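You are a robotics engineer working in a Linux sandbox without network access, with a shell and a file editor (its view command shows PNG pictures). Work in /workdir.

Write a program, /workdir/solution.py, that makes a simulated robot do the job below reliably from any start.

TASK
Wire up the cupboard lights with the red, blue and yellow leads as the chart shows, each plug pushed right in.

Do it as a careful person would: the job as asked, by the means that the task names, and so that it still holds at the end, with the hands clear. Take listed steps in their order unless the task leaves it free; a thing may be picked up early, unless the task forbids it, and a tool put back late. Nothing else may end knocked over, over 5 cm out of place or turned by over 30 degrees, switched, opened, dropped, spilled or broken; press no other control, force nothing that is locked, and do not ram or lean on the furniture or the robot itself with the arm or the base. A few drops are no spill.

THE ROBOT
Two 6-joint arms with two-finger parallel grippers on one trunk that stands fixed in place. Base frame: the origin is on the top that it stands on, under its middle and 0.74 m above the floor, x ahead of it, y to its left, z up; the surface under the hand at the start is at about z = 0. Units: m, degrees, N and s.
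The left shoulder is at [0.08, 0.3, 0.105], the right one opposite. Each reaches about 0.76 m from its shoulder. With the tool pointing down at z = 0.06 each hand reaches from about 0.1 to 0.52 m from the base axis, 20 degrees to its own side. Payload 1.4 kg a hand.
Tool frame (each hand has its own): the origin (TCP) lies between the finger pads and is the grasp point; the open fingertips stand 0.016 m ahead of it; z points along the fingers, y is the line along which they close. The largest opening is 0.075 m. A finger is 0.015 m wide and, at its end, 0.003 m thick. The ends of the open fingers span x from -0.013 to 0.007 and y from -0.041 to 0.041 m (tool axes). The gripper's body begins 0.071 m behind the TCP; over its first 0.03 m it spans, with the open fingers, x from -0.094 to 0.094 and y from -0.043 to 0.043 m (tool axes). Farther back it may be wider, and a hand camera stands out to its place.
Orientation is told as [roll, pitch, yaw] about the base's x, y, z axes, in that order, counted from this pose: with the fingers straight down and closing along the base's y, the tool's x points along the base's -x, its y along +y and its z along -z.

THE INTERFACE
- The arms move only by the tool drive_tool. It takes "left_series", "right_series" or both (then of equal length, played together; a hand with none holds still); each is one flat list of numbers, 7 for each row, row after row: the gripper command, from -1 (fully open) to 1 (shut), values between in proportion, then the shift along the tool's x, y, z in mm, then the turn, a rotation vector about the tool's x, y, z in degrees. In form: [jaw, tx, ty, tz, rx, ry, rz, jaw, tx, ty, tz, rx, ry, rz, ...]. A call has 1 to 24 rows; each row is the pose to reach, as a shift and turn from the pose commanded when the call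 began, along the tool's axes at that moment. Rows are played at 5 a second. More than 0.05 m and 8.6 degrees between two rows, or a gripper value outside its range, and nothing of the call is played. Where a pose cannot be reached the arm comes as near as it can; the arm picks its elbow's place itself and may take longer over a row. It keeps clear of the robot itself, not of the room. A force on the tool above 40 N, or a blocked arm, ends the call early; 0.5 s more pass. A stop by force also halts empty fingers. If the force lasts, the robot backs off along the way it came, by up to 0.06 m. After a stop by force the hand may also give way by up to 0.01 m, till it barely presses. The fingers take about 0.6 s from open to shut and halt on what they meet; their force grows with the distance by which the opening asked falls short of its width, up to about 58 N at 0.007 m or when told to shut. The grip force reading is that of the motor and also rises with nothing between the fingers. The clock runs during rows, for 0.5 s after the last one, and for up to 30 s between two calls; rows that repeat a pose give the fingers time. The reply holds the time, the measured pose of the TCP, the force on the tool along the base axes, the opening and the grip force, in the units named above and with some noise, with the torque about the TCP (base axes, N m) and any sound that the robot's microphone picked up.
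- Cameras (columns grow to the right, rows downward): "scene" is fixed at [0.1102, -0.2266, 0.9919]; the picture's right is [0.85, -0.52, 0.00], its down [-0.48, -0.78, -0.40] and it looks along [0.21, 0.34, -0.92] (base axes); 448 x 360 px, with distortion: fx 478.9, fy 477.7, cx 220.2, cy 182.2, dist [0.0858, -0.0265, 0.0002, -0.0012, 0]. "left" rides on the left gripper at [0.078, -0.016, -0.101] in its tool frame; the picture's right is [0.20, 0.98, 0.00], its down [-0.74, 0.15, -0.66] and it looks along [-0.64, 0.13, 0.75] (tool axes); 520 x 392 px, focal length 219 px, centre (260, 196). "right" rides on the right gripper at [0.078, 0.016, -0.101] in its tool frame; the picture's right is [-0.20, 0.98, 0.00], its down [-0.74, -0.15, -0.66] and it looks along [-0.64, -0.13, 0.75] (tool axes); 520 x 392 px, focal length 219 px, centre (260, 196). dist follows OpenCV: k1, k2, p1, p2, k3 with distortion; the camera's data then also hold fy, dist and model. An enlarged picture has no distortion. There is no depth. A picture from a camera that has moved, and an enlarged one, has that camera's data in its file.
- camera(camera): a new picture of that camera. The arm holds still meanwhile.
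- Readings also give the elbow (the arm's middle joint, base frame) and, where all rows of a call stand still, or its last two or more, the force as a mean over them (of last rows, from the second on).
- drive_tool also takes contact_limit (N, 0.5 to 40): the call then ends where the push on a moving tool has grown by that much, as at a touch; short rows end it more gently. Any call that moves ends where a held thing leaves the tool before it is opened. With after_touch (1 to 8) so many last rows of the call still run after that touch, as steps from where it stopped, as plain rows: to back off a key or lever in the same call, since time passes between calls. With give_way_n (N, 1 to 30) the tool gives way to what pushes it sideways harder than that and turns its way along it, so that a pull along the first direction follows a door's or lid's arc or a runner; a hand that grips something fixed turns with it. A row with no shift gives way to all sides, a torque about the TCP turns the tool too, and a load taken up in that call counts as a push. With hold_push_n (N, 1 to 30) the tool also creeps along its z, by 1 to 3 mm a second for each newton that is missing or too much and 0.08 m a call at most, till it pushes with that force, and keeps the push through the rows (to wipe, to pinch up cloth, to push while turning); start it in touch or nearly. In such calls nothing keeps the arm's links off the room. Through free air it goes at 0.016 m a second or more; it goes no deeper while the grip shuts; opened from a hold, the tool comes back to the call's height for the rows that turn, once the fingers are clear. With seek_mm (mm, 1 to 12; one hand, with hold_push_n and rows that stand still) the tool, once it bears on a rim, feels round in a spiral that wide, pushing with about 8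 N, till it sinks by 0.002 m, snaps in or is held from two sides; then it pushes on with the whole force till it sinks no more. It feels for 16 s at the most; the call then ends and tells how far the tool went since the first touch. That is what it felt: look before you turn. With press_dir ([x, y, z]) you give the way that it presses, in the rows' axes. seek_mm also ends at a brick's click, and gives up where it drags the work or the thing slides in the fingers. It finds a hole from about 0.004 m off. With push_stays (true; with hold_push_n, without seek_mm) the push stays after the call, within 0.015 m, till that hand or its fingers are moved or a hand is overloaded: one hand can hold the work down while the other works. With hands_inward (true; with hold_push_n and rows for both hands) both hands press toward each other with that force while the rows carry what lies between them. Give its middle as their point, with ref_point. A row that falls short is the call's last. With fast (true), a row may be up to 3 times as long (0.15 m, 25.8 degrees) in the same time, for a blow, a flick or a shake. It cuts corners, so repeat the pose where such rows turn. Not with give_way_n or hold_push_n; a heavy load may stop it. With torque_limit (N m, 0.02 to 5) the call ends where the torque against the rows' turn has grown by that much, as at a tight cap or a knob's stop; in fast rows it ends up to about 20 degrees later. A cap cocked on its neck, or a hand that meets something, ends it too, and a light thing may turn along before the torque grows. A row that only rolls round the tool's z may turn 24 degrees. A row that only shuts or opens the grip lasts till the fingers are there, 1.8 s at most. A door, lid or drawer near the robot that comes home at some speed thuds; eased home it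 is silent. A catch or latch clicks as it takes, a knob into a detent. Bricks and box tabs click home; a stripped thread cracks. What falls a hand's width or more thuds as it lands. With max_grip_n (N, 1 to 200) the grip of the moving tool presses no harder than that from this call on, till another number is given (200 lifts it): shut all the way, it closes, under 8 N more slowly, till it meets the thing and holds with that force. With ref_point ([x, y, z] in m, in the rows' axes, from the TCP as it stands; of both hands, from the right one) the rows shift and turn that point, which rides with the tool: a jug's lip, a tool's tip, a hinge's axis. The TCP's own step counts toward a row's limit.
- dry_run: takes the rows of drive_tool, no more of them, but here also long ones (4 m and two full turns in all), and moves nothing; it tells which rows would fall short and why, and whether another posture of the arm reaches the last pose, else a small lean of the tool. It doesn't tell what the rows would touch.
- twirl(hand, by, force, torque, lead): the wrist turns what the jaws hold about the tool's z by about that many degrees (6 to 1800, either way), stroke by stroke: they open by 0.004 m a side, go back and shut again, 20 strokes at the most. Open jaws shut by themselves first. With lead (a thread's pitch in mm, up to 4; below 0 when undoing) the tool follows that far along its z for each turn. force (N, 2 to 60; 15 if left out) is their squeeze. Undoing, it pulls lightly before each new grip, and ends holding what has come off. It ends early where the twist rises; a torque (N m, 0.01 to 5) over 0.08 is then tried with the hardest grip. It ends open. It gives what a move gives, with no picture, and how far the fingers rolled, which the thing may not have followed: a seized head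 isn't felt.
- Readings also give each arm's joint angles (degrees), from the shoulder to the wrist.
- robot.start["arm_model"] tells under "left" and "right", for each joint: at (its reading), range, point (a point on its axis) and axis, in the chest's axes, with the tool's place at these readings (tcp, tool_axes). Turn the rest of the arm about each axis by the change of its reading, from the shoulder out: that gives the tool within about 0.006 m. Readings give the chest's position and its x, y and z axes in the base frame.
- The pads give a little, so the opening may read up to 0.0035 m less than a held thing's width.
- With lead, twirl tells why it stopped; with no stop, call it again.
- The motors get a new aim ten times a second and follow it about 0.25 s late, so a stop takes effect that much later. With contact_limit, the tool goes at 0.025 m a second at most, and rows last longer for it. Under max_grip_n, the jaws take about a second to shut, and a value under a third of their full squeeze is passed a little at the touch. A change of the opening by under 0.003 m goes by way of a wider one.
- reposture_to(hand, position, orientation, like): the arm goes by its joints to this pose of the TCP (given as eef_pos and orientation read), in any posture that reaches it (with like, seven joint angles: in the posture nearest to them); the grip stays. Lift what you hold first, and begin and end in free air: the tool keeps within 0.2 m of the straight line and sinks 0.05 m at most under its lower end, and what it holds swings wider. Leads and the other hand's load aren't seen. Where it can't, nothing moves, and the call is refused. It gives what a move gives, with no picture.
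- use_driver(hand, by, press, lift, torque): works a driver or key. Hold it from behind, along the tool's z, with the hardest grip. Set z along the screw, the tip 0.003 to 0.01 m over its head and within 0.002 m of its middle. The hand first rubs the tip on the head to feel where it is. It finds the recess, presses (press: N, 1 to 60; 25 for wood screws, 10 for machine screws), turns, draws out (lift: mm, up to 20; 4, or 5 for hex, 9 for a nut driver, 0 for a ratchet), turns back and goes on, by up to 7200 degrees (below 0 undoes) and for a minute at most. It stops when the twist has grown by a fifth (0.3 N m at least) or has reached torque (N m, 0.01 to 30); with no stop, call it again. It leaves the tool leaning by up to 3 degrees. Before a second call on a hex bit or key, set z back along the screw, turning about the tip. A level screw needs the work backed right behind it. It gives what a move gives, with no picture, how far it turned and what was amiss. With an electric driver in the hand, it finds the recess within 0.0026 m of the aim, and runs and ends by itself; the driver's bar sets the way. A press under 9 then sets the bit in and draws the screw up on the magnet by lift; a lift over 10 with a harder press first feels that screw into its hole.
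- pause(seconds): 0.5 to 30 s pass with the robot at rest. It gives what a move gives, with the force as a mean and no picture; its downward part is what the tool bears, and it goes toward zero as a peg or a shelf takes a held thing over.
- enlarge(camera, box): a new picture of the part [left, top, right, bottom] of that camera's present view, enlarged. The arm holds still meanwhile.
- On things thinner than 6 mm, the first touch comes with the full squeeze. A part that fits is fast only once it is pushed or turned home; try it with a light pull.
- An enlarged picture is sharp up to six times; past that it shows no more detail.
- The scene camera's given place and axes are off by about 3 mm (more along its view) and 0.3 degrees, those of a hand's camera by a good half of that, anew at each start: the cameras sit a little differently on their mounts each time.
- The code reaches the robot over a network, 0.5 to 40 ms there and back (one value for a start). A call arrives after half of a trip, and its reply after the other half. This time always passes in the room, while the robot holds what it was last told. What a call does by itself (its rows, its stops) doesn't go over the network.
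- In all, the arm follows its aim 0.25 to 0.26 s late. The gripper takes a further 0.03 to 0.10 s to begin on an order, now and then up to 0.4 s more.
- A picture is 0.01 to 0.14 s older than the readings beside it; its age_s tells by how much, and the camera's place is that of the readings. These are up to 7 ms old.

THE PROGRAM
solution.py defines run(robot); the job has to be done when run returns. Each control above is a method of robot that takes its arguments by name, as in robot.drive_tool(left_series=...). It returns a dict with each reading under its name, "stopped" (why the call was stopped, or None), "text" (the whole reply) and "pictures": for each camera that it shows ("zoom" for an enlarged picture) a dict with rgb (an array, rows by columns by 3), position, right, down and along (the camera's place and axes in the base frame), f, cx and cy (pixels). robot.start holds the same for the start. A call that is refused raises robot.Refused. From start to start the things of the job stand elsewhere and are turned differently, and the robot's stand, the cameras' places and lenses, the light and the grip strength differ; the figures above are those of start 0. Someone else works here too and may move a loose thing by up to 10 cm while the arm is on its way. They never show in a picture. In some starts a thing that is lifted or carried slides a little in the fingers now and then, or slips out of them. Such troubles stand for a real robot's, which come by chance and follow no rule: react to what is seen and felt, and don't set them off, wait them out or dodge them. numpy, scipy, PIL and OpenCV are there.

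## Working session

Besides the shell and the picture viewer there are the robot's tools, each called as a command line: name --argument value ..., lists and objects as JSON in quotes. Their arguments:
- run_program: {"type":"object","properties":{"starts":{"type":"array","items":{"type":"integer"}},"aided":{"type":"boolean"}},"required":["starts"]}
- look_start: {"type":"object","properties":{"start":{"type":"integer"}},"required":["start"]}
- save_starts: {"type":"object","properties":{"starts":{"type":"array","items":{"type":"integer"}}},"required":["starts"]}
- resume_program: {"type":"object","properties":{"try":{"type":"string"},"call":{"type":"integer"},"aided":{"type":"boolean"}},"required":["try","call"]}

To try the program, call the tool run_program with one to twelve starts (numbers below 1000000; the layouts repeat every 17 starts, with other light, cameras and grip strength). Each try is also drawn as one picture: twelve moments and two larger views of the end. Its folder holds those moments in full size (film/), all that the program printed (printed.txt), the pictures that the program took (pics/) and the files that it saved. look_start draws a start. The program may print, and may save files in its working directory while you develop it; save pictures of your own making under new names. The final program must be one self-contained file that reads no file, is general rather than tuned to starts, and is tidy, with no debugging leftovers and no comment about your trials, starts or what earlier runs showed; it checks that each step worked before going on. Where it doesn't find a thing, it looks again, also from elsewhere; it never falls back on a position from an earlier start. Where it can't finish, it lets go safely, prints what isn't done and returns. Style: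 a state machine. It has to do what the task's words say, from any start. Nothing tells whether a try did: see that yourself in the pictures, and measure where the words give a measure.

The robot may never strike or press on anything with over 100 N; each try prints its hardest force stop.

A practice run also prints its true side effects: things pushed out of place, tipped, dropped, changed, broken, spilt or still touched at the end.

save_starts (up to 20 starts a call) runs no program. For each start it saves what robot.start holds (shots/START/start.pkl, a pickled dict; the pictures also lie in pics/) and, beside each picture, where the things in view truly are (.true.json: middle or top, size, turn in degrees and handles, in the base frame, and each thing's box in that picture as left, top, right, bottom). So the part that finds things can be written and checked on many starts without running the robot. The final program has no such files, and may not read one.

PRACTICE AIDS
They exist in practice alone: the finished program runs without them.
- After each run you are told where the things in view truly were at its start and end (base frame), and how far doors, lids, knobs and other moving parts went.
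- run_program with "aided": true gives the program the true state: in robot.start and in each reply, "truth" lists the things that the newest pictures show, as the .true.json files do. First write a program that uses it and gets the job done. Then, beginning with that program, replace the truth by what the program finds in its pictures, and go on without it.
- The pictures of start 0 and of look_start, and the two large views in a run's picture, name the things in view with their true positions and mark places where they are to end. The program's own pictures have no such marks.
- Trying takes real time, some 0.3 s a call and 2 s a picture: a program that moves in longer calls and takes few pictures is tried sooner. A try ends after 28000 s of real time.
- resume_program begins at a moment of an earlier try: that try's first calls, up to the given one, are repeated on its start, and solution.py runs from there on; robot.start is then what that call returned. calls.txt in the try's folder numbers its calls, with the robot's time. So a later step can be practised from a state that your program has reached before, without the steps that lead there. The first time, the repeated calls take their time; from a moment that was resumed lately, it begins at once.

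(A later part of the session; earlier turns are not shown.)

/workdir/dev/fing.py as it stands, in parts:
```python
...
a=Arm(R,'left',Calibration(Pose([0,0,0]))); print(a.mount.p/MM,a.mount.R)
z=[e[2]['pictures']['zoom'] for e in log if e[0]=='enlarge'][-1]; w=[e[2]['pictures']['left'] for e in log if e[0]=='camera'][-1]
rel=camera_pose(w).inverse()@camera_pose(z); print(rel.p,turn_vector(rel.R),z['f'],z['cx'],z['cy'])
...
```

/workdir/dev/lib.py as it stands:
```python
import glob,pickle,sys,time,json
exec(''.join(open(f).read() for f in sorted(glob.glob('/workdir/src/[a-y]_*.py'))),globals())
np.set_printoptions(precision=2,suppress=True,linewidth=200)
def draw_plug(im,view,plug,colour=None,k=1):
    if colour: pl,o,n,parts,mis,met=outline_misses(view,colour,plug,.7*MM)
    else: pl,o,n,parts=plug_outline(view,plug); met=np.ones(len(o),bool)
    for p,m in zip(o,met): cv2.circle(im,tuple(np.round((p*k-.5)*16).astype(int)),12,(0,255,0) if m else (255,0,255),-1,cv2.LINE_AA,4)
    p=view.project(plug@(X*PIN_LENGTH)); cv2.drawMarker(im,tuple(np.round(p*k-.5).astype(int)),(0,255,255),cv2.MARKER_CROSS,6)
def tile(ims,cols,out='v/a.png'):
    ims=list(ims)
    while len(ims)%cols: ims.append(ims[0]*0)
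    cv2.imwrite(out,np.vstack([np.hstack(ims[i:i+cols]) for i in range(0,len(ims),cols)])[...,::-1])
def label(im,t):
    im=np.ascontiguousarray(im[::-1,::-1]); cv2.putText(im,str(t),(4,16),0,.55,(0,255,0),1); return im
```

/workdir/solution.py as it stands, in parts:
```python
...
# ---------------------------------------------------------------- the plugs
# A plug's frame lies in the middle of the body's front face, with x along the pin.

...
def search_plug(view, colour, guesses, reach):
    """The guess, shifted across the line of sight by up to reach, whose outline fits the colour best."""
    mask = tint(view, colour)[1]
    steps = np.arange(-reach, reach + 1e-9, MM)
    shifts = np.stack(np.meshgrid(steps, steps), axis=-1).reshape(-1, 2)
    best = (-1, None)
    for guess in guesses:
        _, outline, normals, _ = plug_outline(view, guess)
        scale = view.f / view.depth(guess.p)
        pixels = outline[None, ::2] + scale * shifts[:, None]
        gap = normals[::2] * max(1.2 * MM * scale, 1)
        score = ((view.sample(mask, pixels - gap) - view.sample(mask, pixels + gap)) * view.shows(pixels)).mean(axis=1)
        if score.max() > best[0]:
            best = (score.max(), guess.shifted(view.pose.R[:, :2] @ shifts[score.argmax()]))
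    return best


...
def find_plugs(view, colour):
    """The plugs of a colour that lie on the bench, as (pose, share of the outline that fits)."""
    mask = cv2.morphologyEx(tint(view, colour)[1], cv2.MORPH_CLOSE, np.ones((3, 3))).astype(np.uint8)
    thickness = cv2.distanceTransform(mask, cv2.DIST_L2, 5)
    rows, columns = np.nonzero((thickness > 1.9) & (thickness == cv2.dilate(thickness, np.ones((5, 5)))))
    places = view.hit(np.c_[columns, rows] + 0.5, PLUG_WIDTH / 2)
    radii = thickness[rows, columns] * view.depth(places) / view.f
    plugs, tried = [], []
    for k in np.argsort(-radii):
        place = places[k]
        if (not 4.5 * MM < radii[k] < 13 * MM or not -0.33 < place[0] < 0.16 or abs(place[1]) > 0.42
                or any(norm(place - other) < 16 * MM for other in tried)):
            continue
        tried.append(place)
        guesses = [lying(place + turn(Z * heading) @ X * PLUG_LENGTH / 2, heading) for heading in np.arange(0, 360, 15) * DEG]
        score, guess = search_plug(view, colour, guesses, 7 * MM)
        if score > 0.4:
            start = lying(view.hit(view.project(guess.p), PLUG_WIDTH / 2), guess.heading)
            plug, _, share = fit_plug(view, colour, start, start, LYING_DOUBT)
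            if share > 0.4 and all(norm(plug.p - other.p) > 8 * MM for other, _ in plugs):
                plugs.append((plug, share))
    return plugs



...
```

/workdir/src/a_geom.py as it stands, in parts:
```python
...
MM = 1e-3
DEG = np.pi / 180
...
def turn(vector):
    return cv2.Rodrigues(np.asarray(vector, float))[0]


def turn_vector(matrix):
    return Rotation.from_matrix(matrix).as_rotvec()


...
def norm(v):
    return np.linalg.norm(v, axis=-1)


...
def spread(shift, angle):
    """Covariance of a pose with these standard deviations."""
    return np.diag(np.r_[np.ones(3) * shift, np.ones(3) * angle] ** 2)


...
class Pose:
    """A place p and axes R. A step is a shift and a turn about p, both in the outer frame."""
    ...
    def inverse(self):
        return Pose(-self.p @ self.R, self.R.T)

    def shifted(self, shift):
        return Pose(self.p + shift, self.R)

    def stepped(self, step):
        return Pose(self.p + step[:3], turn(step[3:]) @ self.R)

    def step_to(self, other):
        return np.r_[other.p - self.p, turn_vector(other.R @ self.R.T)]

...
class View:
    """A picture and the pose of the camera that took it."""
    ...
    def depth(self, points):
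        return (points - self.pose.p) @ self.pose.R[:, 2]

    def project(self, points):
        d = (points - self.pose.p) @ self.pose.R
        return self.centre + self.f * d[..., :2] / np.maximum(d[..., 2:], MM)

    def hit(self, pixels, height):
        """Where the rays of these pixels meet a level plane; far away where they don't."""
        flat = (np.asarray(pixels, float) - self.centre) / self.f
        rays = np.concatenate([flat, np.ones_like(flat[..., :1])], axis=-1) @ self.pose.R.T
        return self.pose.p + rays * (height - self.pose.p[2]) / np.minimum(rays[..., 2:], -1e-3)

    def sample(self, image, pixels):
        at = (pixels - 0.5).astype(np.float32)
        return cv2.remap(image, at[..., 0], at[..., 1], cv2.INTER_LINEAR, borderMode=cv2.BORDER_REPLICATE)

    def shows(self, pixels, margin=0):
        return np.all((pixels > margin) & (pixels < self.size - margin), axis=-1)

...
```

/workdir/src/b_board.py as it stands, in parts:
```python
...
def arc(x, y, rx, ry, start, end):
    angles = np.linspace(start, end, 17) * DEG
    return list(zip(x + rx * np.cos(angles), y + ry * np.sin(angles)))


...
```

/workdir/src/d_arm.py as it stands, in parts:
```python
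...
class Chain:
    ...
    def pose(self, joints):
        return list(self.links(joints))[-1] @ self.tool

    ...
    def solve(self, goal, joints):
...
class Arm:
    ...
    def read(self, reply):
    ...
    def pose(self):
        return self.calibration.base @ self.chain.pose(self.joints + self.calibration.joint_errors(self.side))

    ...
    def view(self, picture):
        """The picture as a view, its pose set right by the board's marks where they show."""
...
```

View /workdir/v/a.png

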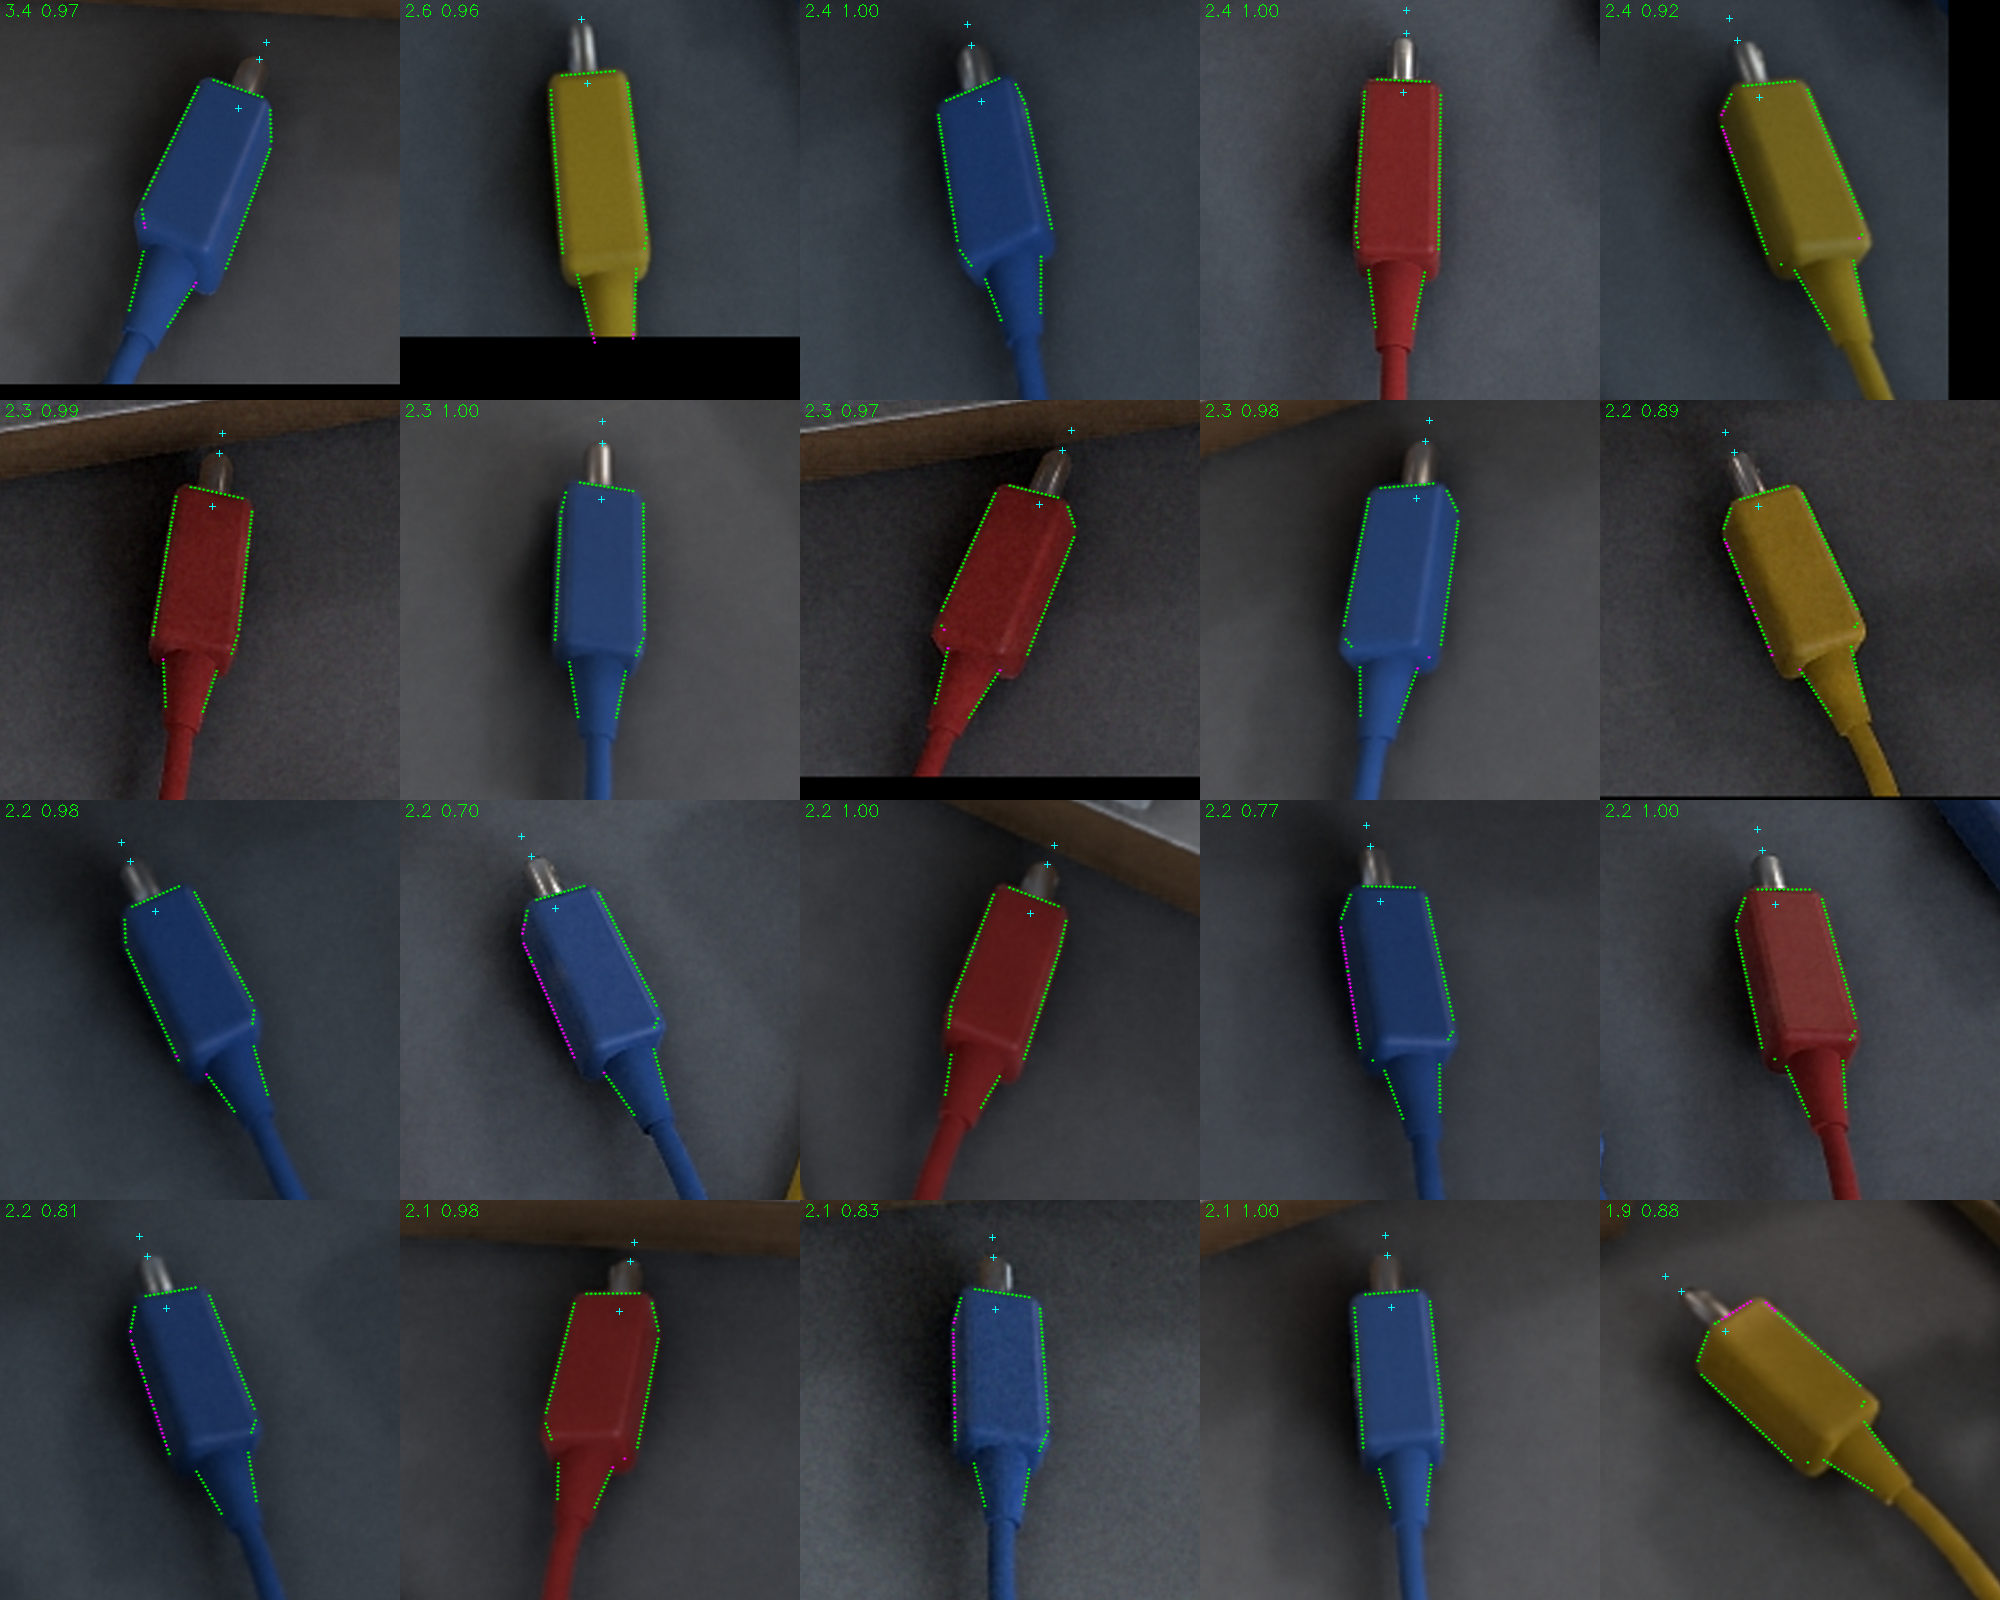

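```bash
cd /workdir && sed -i "s/w=\[e\[2\]\['pictures'\]\['left'\] for e in log if e\[0\]=='camera'\]\[-1\]/w=[e[2]['pictures'] for e in log if e[0]=='camera'][-1]['left']/" dev/fing.py && python3 dev/fing.py
```

```text
[  77.25  -16.09 -101.46] [[ 0.2  -0.74 -0.64]
 [ 0.98  0.15  0.13]
 [ 0.   -0.66  0.75]]
[0. 0. 0.] [0. 0. 0.] 437.9 260.0 196.0
(174, 305) [ 6.87 37.5  13.57]
(191, 277) [-4.02 37.5  15.76]
(208, 30) [-41.5   37.5  -35.11]
(0, 55) [ 22.79  37.5  -64.58]
(90, 190) [ 17.77  37.5  -36.41]
[  3.8  -37.5   18.26]
```

View /workdir/v/a.png

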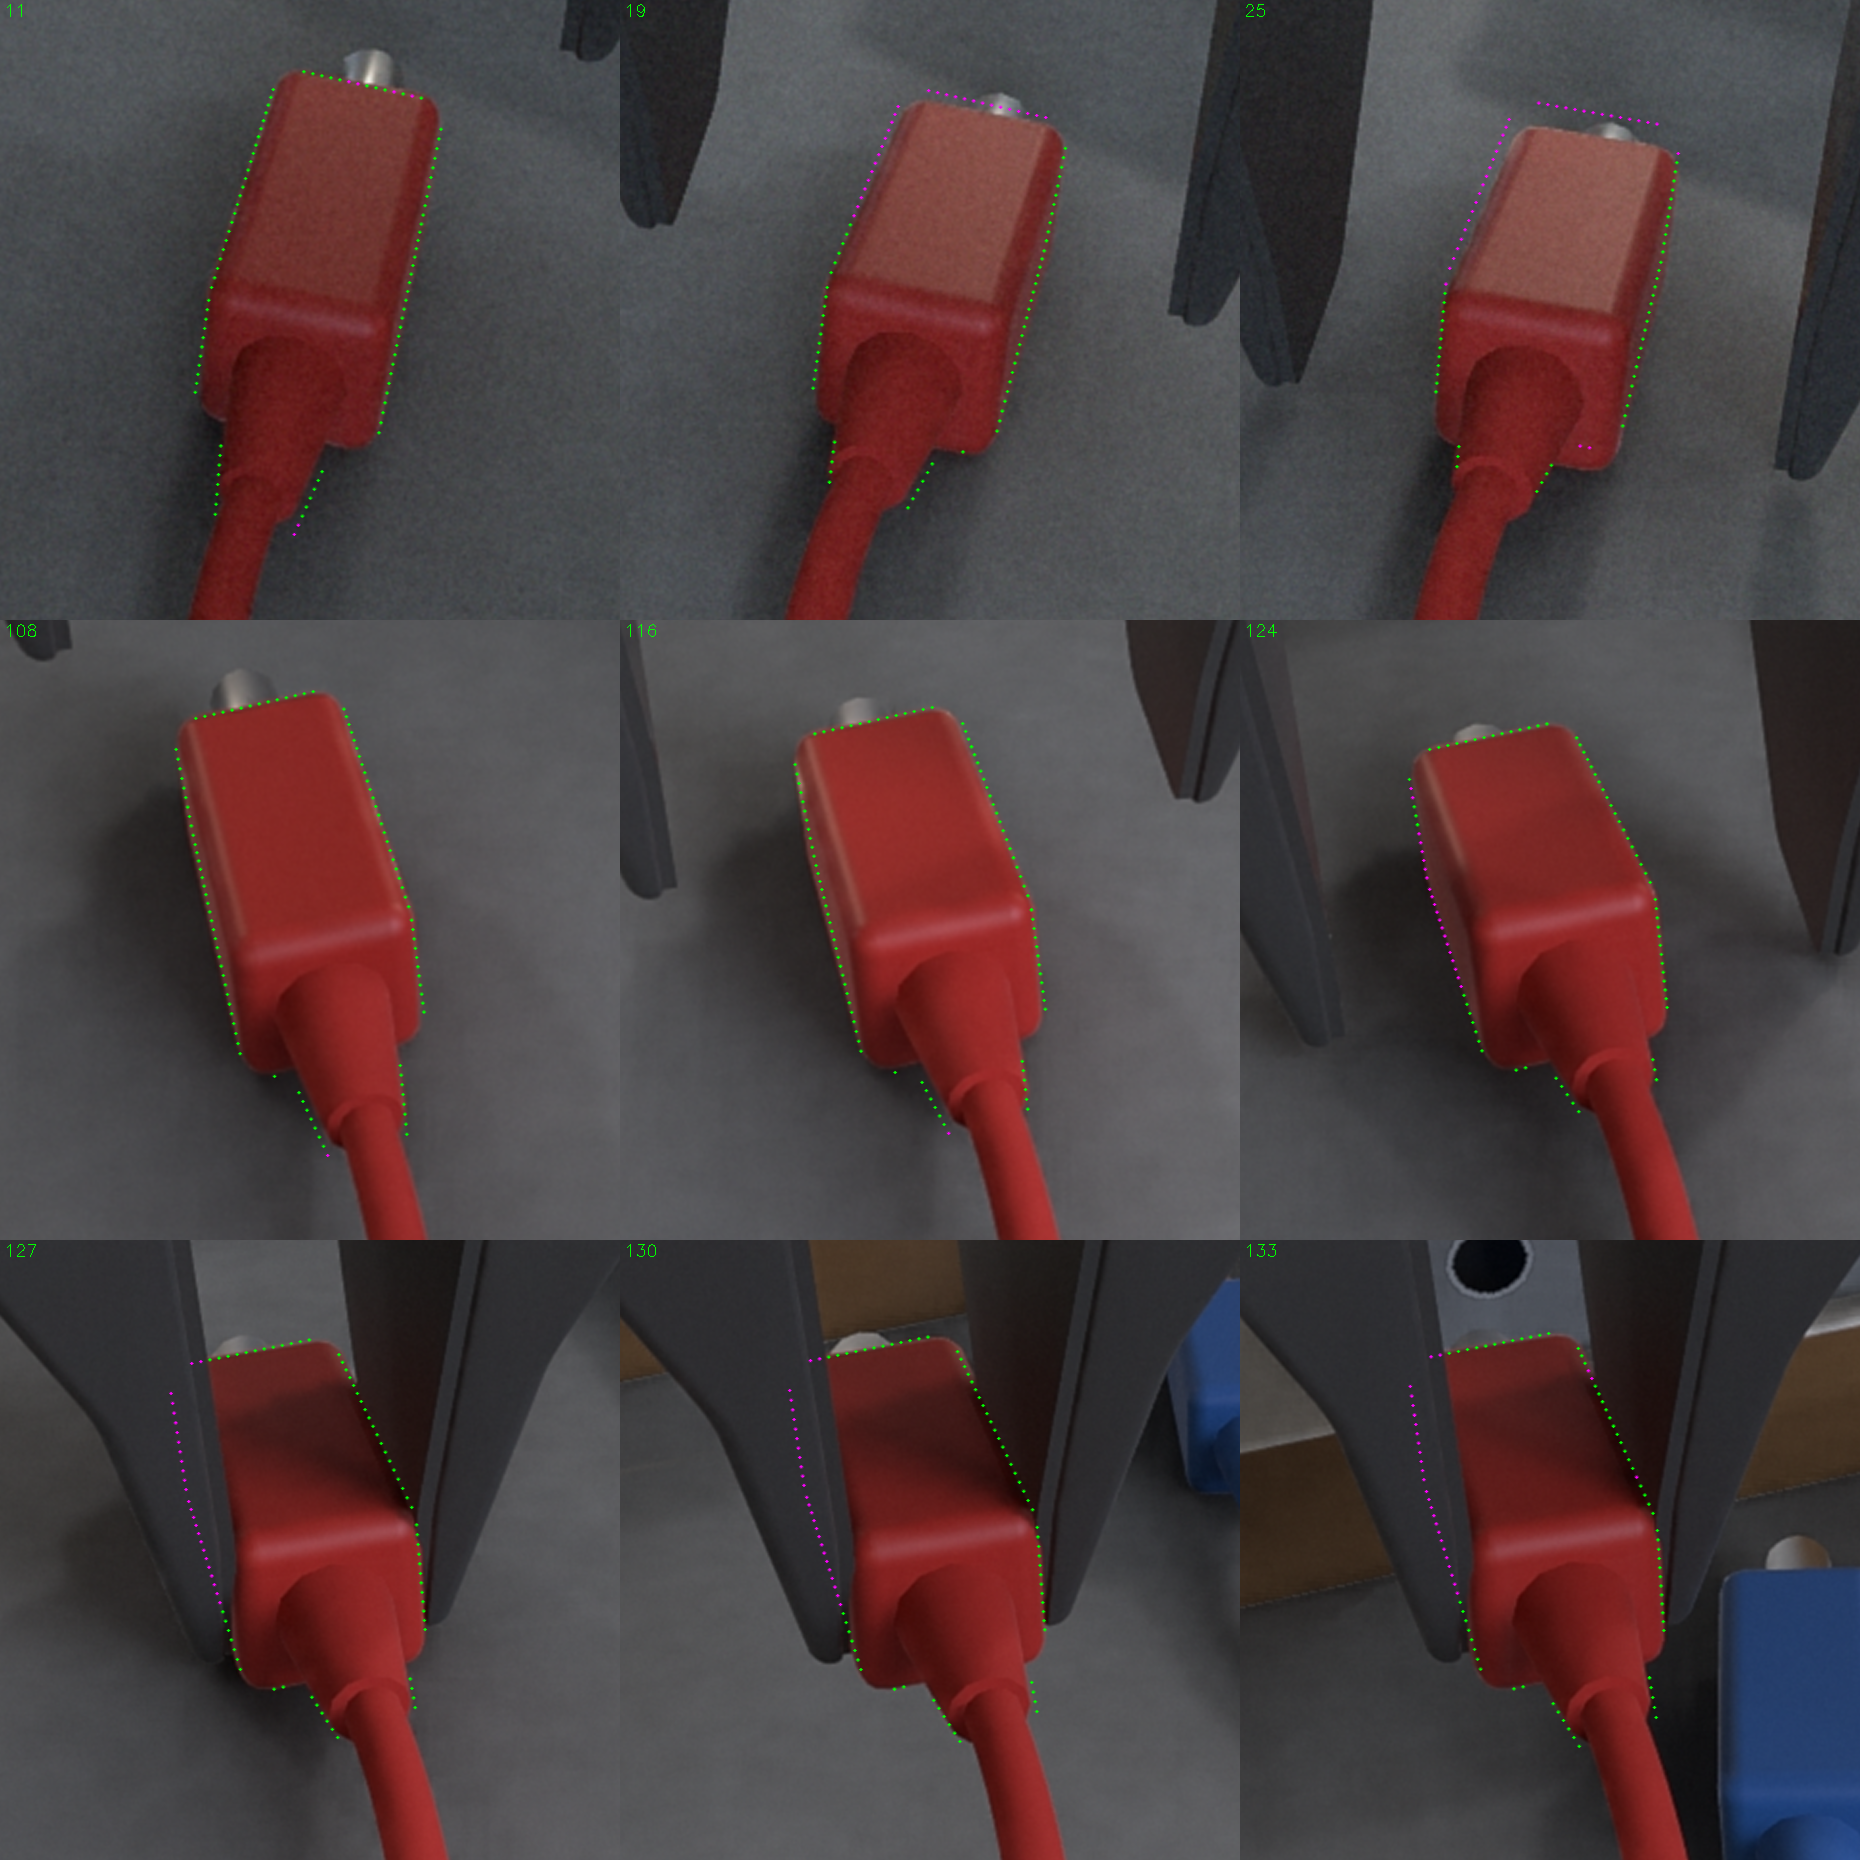

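```bash
cd /workdir && cat > src/c_plug.py <<'E'


# ---------------------------------------------------------------- the plugs
# A plug's frame lies in the middle of the body's front face, with x along the pin.

PLUG_WIDTH, PLUG_LENGTH, PIN_LENGTH, BOOT_LENGTH = np.array([13.0, 25.0, 9.0, 12.0]) * MM
TINTS = {  # a mix of red, green and blue that is zero for grey and wood; the leading channel; the least ratio
    "red": ((1.0, -1.6, 0.6), 0, 0.27),
    "blue": ((-0.6, -0.4, 1.0), 2, 0.30),
    "yellow": ((-0.4, 1.4, -1.0), 1, 0.50),
}


def plug_parts(width=12.8, length=24.8, rounding=1.3, boot=(4.0, 2.7, 37.0)):
    """Points that span the body, the boot and the first bit of the lead."""
    quarter = np.linspace(0, 90, 5) * DEG
    octant = np.array([(np.cos(a) * np.cos(b), np.cos(a) * np.sin(b), np.sin(a)) for a in quarter for b in quarter])
    corner = np.array([length, width, width]) / 2 + rounding * (octant - 1)
    body = np.vstack([corner * (x, y, z) for x in (-1, 1) for y in (-1, 1) for z in (-1, 1)]) - X * 12.5

    def rings(*cuts):
        return np.array([(-x, y, z) for x, radius in cuts for y, z in arc(0, 0, radius, radius, 0, 360)])

    return body * MM, rings((25, boot[0]), (boot[2], boot[1])) * MM, rings((37, 2.0), (44, 2.6)) * MM


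PLUG_PARTS = plug_parts()


def tint(view, colour):
    """How strongly each pixel has the colour, and how far that is above the least for a lead."""
    if colour not in view.tints:
        grey = np.median((view.rgb[::4, ::4] + 4) / (view.gray[::4, ::4, None] + 4), axis=(0, 1))
        rgb = cv2.GaussianBlur(view.rgb / np.clip(grey, 0.8, 1.2).astype(np.float32), (0, 0), 0.6)
        mix, channel, least = TINTS[colour]
        strength = rgb @ np.float32(mix)
        view.tints[colour] = strength, strength / (rgb[..., channel] + 12) / np.float32(least)
    return view.tints[colour]


def colour_mask(view, colour):
    return (tint(view, colour)[1] > 1).astype(np.float32)


def silhouette(view, points):
    """The corners of the points' outline in the picture: places, pixels and the sides' outward normals."""
    pixels = view.project(points)
    order = cv2.convexHull(pixels.astype(np.float32), returnPoints=False).ravel()
    order = np.r_[order, order[0]]
    sides = np.diff(pixels[order], axis=0)
    return points[order], pixels[order], sides[:, ::-1] * (1, -1) / (norm(sides)[:, None] + 1e-9)


def plug_outline(view, plug, hidden_side=0):
    """Places on the plug's outline, with their pixels and outward normals. A finger may hide one side."""
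    shapes = [silhouette(view, plug @ part) for part in PLUG_PARTS]
    scale = view.f / view.depth(plug.p)
    pieces = []
    for shape in shapes[:2]:
        corners, pixels, normals = shape
        way = np.r_[0, np.cumsum(norm(np.diff(pixels, axis=0)))]
        stops = np.linspace(0, way[-1], int(np.clip(way[-1] / scale / (0.6 * MM), 8, 200)), endpoint=False)
        places = np.array([np.interp(stops, way, c) for c in corners.T]).T
        outline = view.project(places)
        x, y, _ = (plug.inverse() @ places).T
        free = (x < -23 * MM) | (hidden_side * y < 2.8 * MM - 0.13 * x) | (hidden_side == 0)
        for other in shapes:
            if other is not shape:
                free &= (outline @ other[2].T - (other[1][:-1] * other[2]).sum(axis=1)).max(axis=1) > 0.4 * MM * scale
        pieces.append((places[free], outline[free], normals[np.searchsorted(way, stops, "right") - 1][free]))
    return map(np.concatenate, zip(*pieces))


def search_plug(view, colour, guesses, reach, hidden_side=0):
    """The guess, shifted across the line of sight by up to reach, whose outline fits the colour best."""
    mask = colour_mask(view, colour)
    steps = np.arange(-reach, reach + 1e-9, MM)
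    shifts = np.stack(np.meshgrid(steps, steps), axis=-1).reshape(-1, 2)
    best = (-1, None)
    for guess in guesses:
        _, outline, normals = plug_outline(view, guess, hidden_side)
        scale = view.f / view.depth(guess.p)
        pixels = outline[None, ::2] + scale * shifts[:, None]
        gap = normals[::2] * max(1.2 * MM * scale, 1)
        score = ((view.sample(mask, pixels - gap) - view.sample(mask, pixels + gap)) * view.shows(pixels)).mean(axis=1)
        if score.max() > best[0]:
            best = (score.max(), guess.shifted(view.pose.R[:, :2] @ shifts[score.argmax()]))
    return best


def edge_misses(view, colour, outline, normals, reach, blur):
    """How far outside each point of an outline the colour ends, in pixels, and where it does end."""
    strength, ratio = tint(view, colour)
    steps = np.arange(-reach - blur, reach + blur, blur / 6)
    pixels = outline[:, None] + steps[None, :, None] * normals[:, None]
    profile = view.sample(strength, pixels)
    drop = profile[:, :-12] - profile[:, 12:]
    edge = (view.sample(ratio, pixels)[:, :-12] > 0.7) & (drop > 0.45 * profile[:, :-12]) & (drop > 5)
    at = (drop * edge).argmax(axis=1)
    rows = np.arange(len(at))
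    window = profile[rows[:, None], at[:, None] + np.arange(13)]
    share = np.clip((window - window[:, -1:]) / np.maximum(drop[rows, at], 1)[:, None], 0, 1)
    return steps[at] + blur / 6 * (share.sum(axis=1) - 0.5), edge[rows, at] & view.shows(outline, reach)


def fit_plug(view, colour, start, expected, doubt, hidden_side=0):
    """Fits a plug's outline to the picture. Returns its pose and the share of the outline that fits."""
    plug, prior = start, np.linalg.inv(doubt)
    for reach in np.array([2.5, 2, 1.5, 1, 0.7, 0.7, 0.7]) * MM:
        places, outline, normals = plug_outline(view, plug, hidden_side)
        scale = view.f / view.depth(plug.p)
        misses, met = edge_misses(view, colour, outline, normals, max(reach * scale, 2), max(0.4 * MM * scale, 2))
        slopes = view.f * normals @ view.pose.R[:, :2].T - np.outer(((outline - view.centre) * normals).sum(axis=1), view.pose.R[:, 2])
        slopes /= view.depth(places)[:, None]
        slopes = np.hstack([slopes, np.cross(places - plug.p, slopes)])
        noise = max(0.25 * reach * scale, 0.5)
        weights = met / (noise ** 2 + misses ** 2) / (1 + misses ** 2 / (2 * noise) ** 2) / 3
        information = prior + slopes.T @ (weights[:, None] * slopes)
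        plug = plug.stepped(np.linalg.solve(information, slopes.T @ (weights * misses) - prior @ expected.step_to(plug)))
    return plug, np.mean(met & (abs(misses) < max(0.45 * MM * scale, 0.9)))


def lying(place, heading):
    return Pose([place[0], place[1], PLUG_WIDTH / 2], turn(Z * heading))


LYING_DOUBT = np.diag(np.r_[20 * MM, 20 * MM, 0.3 * MM, 1.5 * DEG, 1.5 * DEG, 30 * DEG] ** 2)


def find_plugs(view, colour):
    """The plugs of a colour that lie on the bench, as (pose, share of the outline that fits)."""
    mask = cv2.morphologyEx(colour_mask(view, colour), cv2.MORPH_CLOSE, np.ones((3, 3))).astype(np.uint8)
    thickness = cv2.distanceTransform(mask, cv2.DIST_L2, 5)
    rows, columns = np.nonzero((thickness > 1.9) & (thickness == cv2.dilate(thickness, np.ones((5, 5)))))
    places = view.hit(np.c_[columns, rows] + 0.5, PLUG_WIDTH / 2)
    radii = thickness[rows, columns] * view.depth(places) / view.f
    plugs, tried = [], []
    for k in np.argsort(-radii):
        place = places[k]
        if (not 4.5 * MM < radii[k] < 13 * MM or not -0.33 < place[0] < 0.16 or abs(place[1]) > 0.42
                or any(norm(place - other) < 16 * MM for other in tried)):
            continue
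        tried.append(place)
        guesses = [lying(place + turn(Z * heading) @ X * PLUG_LENGTH / 2, heading) for heading in np.arange(0, 360, 15) * DEG]
        score, guess = search_plug(view, colour, guesses, 7 * MM)
        if score > 0.4:
            start = lying(view.hit(view.project(guess.p), PLUG_WIDTH / 2), guess.heading)
            plug, share = fit_plug(view, colour, start, start, LYING_DOUBT)
            if share > 0.4 and all(norm(plug.p - other.p) > 8 * MM for other, _ in plugs):
                plugs.append((plug, share))
    return plugs
E
cat > dev/lib.py <<'E'
import glob,pickle,sys,time,json
exec(''.join(open(f).read() for f in sorted(glob.glob('/workdir/src/[a-y]_*.py'))),globals())
np.set_printoptions(precision=2,suppress=True,linewidth=200)
def misses_of(v,c,p,side=0):
    pl,o,n=plug_outline(v,p,side); sc=v.f/v.depth(p.p)*MM
    m,met=edge_misses(v,c,o,n,max(.7*sc,2),max(.4*sc,2)); return o,m/sc,met
def crop_plug(v,c,p,text='',side=0,size=400,half=26):
    sc=v.f/v.depth(p.p)*MM; px=v.project(p@(-X*.017)); K=size/(2*half*sc); h=size/2
    im=cv2.warpAffine(v.rgb.astype(np.uint8),np.array([[K,0,h-K*(px[0]-.5)],[0,K,h-K*(px[1]-.5)]]),(size,size),flags=cv2.INTER_CUBIC)
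    o,m,met=misses_of(v,c,p,side)
    for q,k in zip(o,met): cv2.circle(im,tuple(np.round(((q-px)*K+h)*16).astype(int)),10,(0,255,0) if k else (255,0,255),-1,cv2.LINE_AA,4)
    cv2.drawMarker(im,tuple(np.round((v.project(p@(X*PIN_LENGTH))-px)*K+h).astype(int)),(0,255,255),cv2.MARKER_CROSS,6)
    return label(im,text)
def draw_plug(im,view,plug,k=1,col=(0,255,0)):
    pl,o,n=plug_outline(view,plug)
    for p in o[::2]: cv2.circle(im,tuple(np.round((p*k-.5)*16).astype(int)),8,col,-1,cv2.LINE_AA,4)
    p=view.project(plug@(X*PIN_LENGTH)); cv2.drawMarker(im,tuple(np.round(p*k-.5).astype(int)),(0,255,255),cv2.MARKER_CROSS,6)
def tile(ims,cols,out='v/a.png'):
    ims=list(ims)
    while len(ims)%cols: ims.append(ims[0]*0)
    cv2.imwrite(out,np.vstack([np.hstack(ims[i:i+cols]) for i in range(0,len(ims),cols)])[...,::-1])
def label(im,t):
    im=np.ascontiguousarray(im[::-1,::-1]); cv2.putText(im,str(t),(4,16),0,.55,(0,255,0),1); return im
E
cat > dev/plugdims.py <<'E'
import sys; sys.path.insert(0,'dev')
import lib; from lib import *
c=pickle.load(open('/tmp/c.pkl','rb'))[:14]
for e in c: e[2].tints={}
log=pickle.load(open('runs/006_start14/log.pkl','rb')); N=pickle.load(open('runs/006_start14/notes.pkl','rb'))
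H=[]
for n in N:
    if n['call'] in (11,19,25,108,116,124,127,130,133,141,27+1,31,34):
        v=View(log[n['call']][2]['pictures']['zoom'],Pose(*n['pose'])); p=Pose(*n['plug'])
        side=0 if n['call'] in(11,19,25,108,116,124) else -1 if n['call']<100 else 1
        if side==0: c.append([v.f/v.depth(p.p)*MM,'red',v,p])
        else: H.append((n['call'],v,p,side))
D=np.diag(np.r_[20*MM,20*MM,.3*MM,.5*DEG,.5*DEG,30*DEG]**2)
def cost(x,upd=False):
    lib.PLUG_PARTS=plug_parts(x[0],x[1],x[2],x[3:6]); t=[]
    for e in c:
        sc,col,v,p=e
        s=Pose([*p.p[:2],.0065],turn(Z*p.heading))
        q,sh=fit_plug(v,col,s,s,D)
        o,m,met=misses_of(v,col,q)
        t.append(np.mean(np.where(met,np.minimum(m**2,.2),.2))*min(sc,5))
        if upd: e[3]=q
    return np.mean(t)
x=np.array([12.8,24.8,1.3,4,2.7,37]); cost(x,True); b=cost(x,True); st=np.array([.2,.4,.3,.2,.2,.5])
for it in range(4):
    for i in range(6):
        for s in (1,-1):
            while True:
                y=x.copy(); y[i]+=s*st[i]; f=cost(y)
                if f<b-2e-4: x,b=y,f
                else: break
    b=cost(x,True); print(x,b,flush=True); st*=.6
ims=[]
for sc,col,v,p in c:
    q,sh=fit_plug(v,col,p,p,spread(20*MM,20*DEG)); print('%.1f'%sc,col,'free fit',p.step_to(q)/np.r_[[MM]*3,[DEG]*3],'%.2f'%sh)
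    if sc>2.38: ims.append(crop_plug(v,col,p,'%.1f'%sc))
for call,v,p,side in H:
    s,g=search_plug(v,'red',[p],4*MM,side)
    q,sh=fit_plug(v,'red',g,p,spread(20*MM,20*DEG),side); print(call,(v.pose.inverse()@q).p/MM,turn_vector(v.pose.R.T@q.R)/DEG,q.p/MM,turn_vector(q.R)/DEG,'%.2f'%sh); ims.append(crop_plug(v,'red',q,call,side))
tile(ims[-20:],5)
E
time python3 dev/plugdims.py
```

```text
[12.6 24.8  1.3  3.6  2.5 36. ] 0.08040191912622761
[12.6  24.8   1.3   3.96  2.38 36.3 ] 0.05751286729854782
[12.6  24.8   1.41  4.03  2.31 36.3 ] 0.05320489129818541
[12.64 24.89  1.47  4.08  2.31 36.3 ] 0.048575008211522955
3.4 blue free fit [ 0.19 -0.04 -0.07 -0.12 -1.51 -0.41] 0.97
2.6 yellow free fit [-0.2   0.11  0.52  0.56  1.35 -0.04] 0.84
2.4 blue free fit [-0.22 -0.09  0.72  0.65 -1.13 -0.11] 0.98
2.4 red free fit [-0.68  0.31  1.14  1.75  3.86  0.14] 0.97
2.4 yellow free fit [-0.22  0.54  1.19  0.36 -1.15  0.34] 0.97
2.3 red free fit [-0.33  0.2   1.22 -0.81 -1.88  0.06] 0.98
2.3 blue free fit [-0.23  0.28  1.03 -0.23 -0.92  0.08] 0.98
2.3 red free fit [-0.71 -0.29  1.64  1.23 -0.91 -0.09] 0.97
2.3 blue free fit [-0.4  -0.18  0.93  1.   -1.12 -0.21] 0.97
2.2 yellow free fit [-0.23  0.13  0.42 -0.52  0.68 -0.23] 0.97
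2.2 blue free fit [-0.64  0.32  1.16  1.4   1.58 -0.26] 0.95
2.2 blue free fit [-0.42  0.35  0.87  0.77  1.22 -0.45] 0.97
2.2 red free fit [-0.52 -0.13  1.32  0.22 -2.09 -0.08] 0.99
2.2 blue free fit [-0.61  0.32  1.15  0.93  0.4  -0.18] 0.97
5.2 red free fit [ 0.92  0.44 -0.69  0.09 -1.55 -0.23] 1.00
5.4 red free fit [ 1.56  0.84 -1.04 -0.21 -1.91 -0.42] 1.00
5.7 red free fit [ 1.82  0.96 -1.1  -0.01 -1.77 -0.47] 1.00
5.3 red free fit [ 0.37 -0.05 -0.28  0.52 -0.54  0.09] 0.99
5.5 red free fit [ 0.7  -0.11 -0.46  0.6  -0.69  0.14] 1.00
5.8 red free fit [ 0.19 -0.02 -0.06  0.54 -0.45  0.1 ] 1.00
28 [ -2.7   -6.35 156.5 ] [ -80.73 -103.19  -52.87] [-83.66 199.16   4.01] [ 0.93 -2.69 21.76] 1.00
31 [ -2.7   -6.4  155.79] [ -80.12 -102.4   -53.28] [-85.23 200.14  36.11] [ 0.74 -1.85 22.06] 1.00
34 [ -2.59  -6.24 157.41] [ -81.2  -103.69  -51.77] [-24.03  86.39  28.04] [-0.28 -0.82  0.88] 1.00
127 [  3.32  -5.02 152.76] [-103.05  -79.21  -47.81] [-81.61 -42.6    6.88] [-0.1  -4.29 -3.8 ] 0.94
130 [  3.21  -4.88 155.02] [-104.57  -80.39  -46.59] [-80.07 -47.23  35.13] [-1.41 -5.98 -3.75] 0.94
133 [  3.25  -4.96 153.57] [-103.56  -79.89  -47.11] [-25.1  -76.95  30.82] [ 1.66 -1.74  0.06] 0.92
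141 [  3.19  -4.86 154.46] [-104.14  -80.75  -46.15] [-17.45 -80.71  31.2 ] [0.88 0.02 0.45] 0.88
real	0m8.020s
user	0m7.714s
sys	0m0.466s
```

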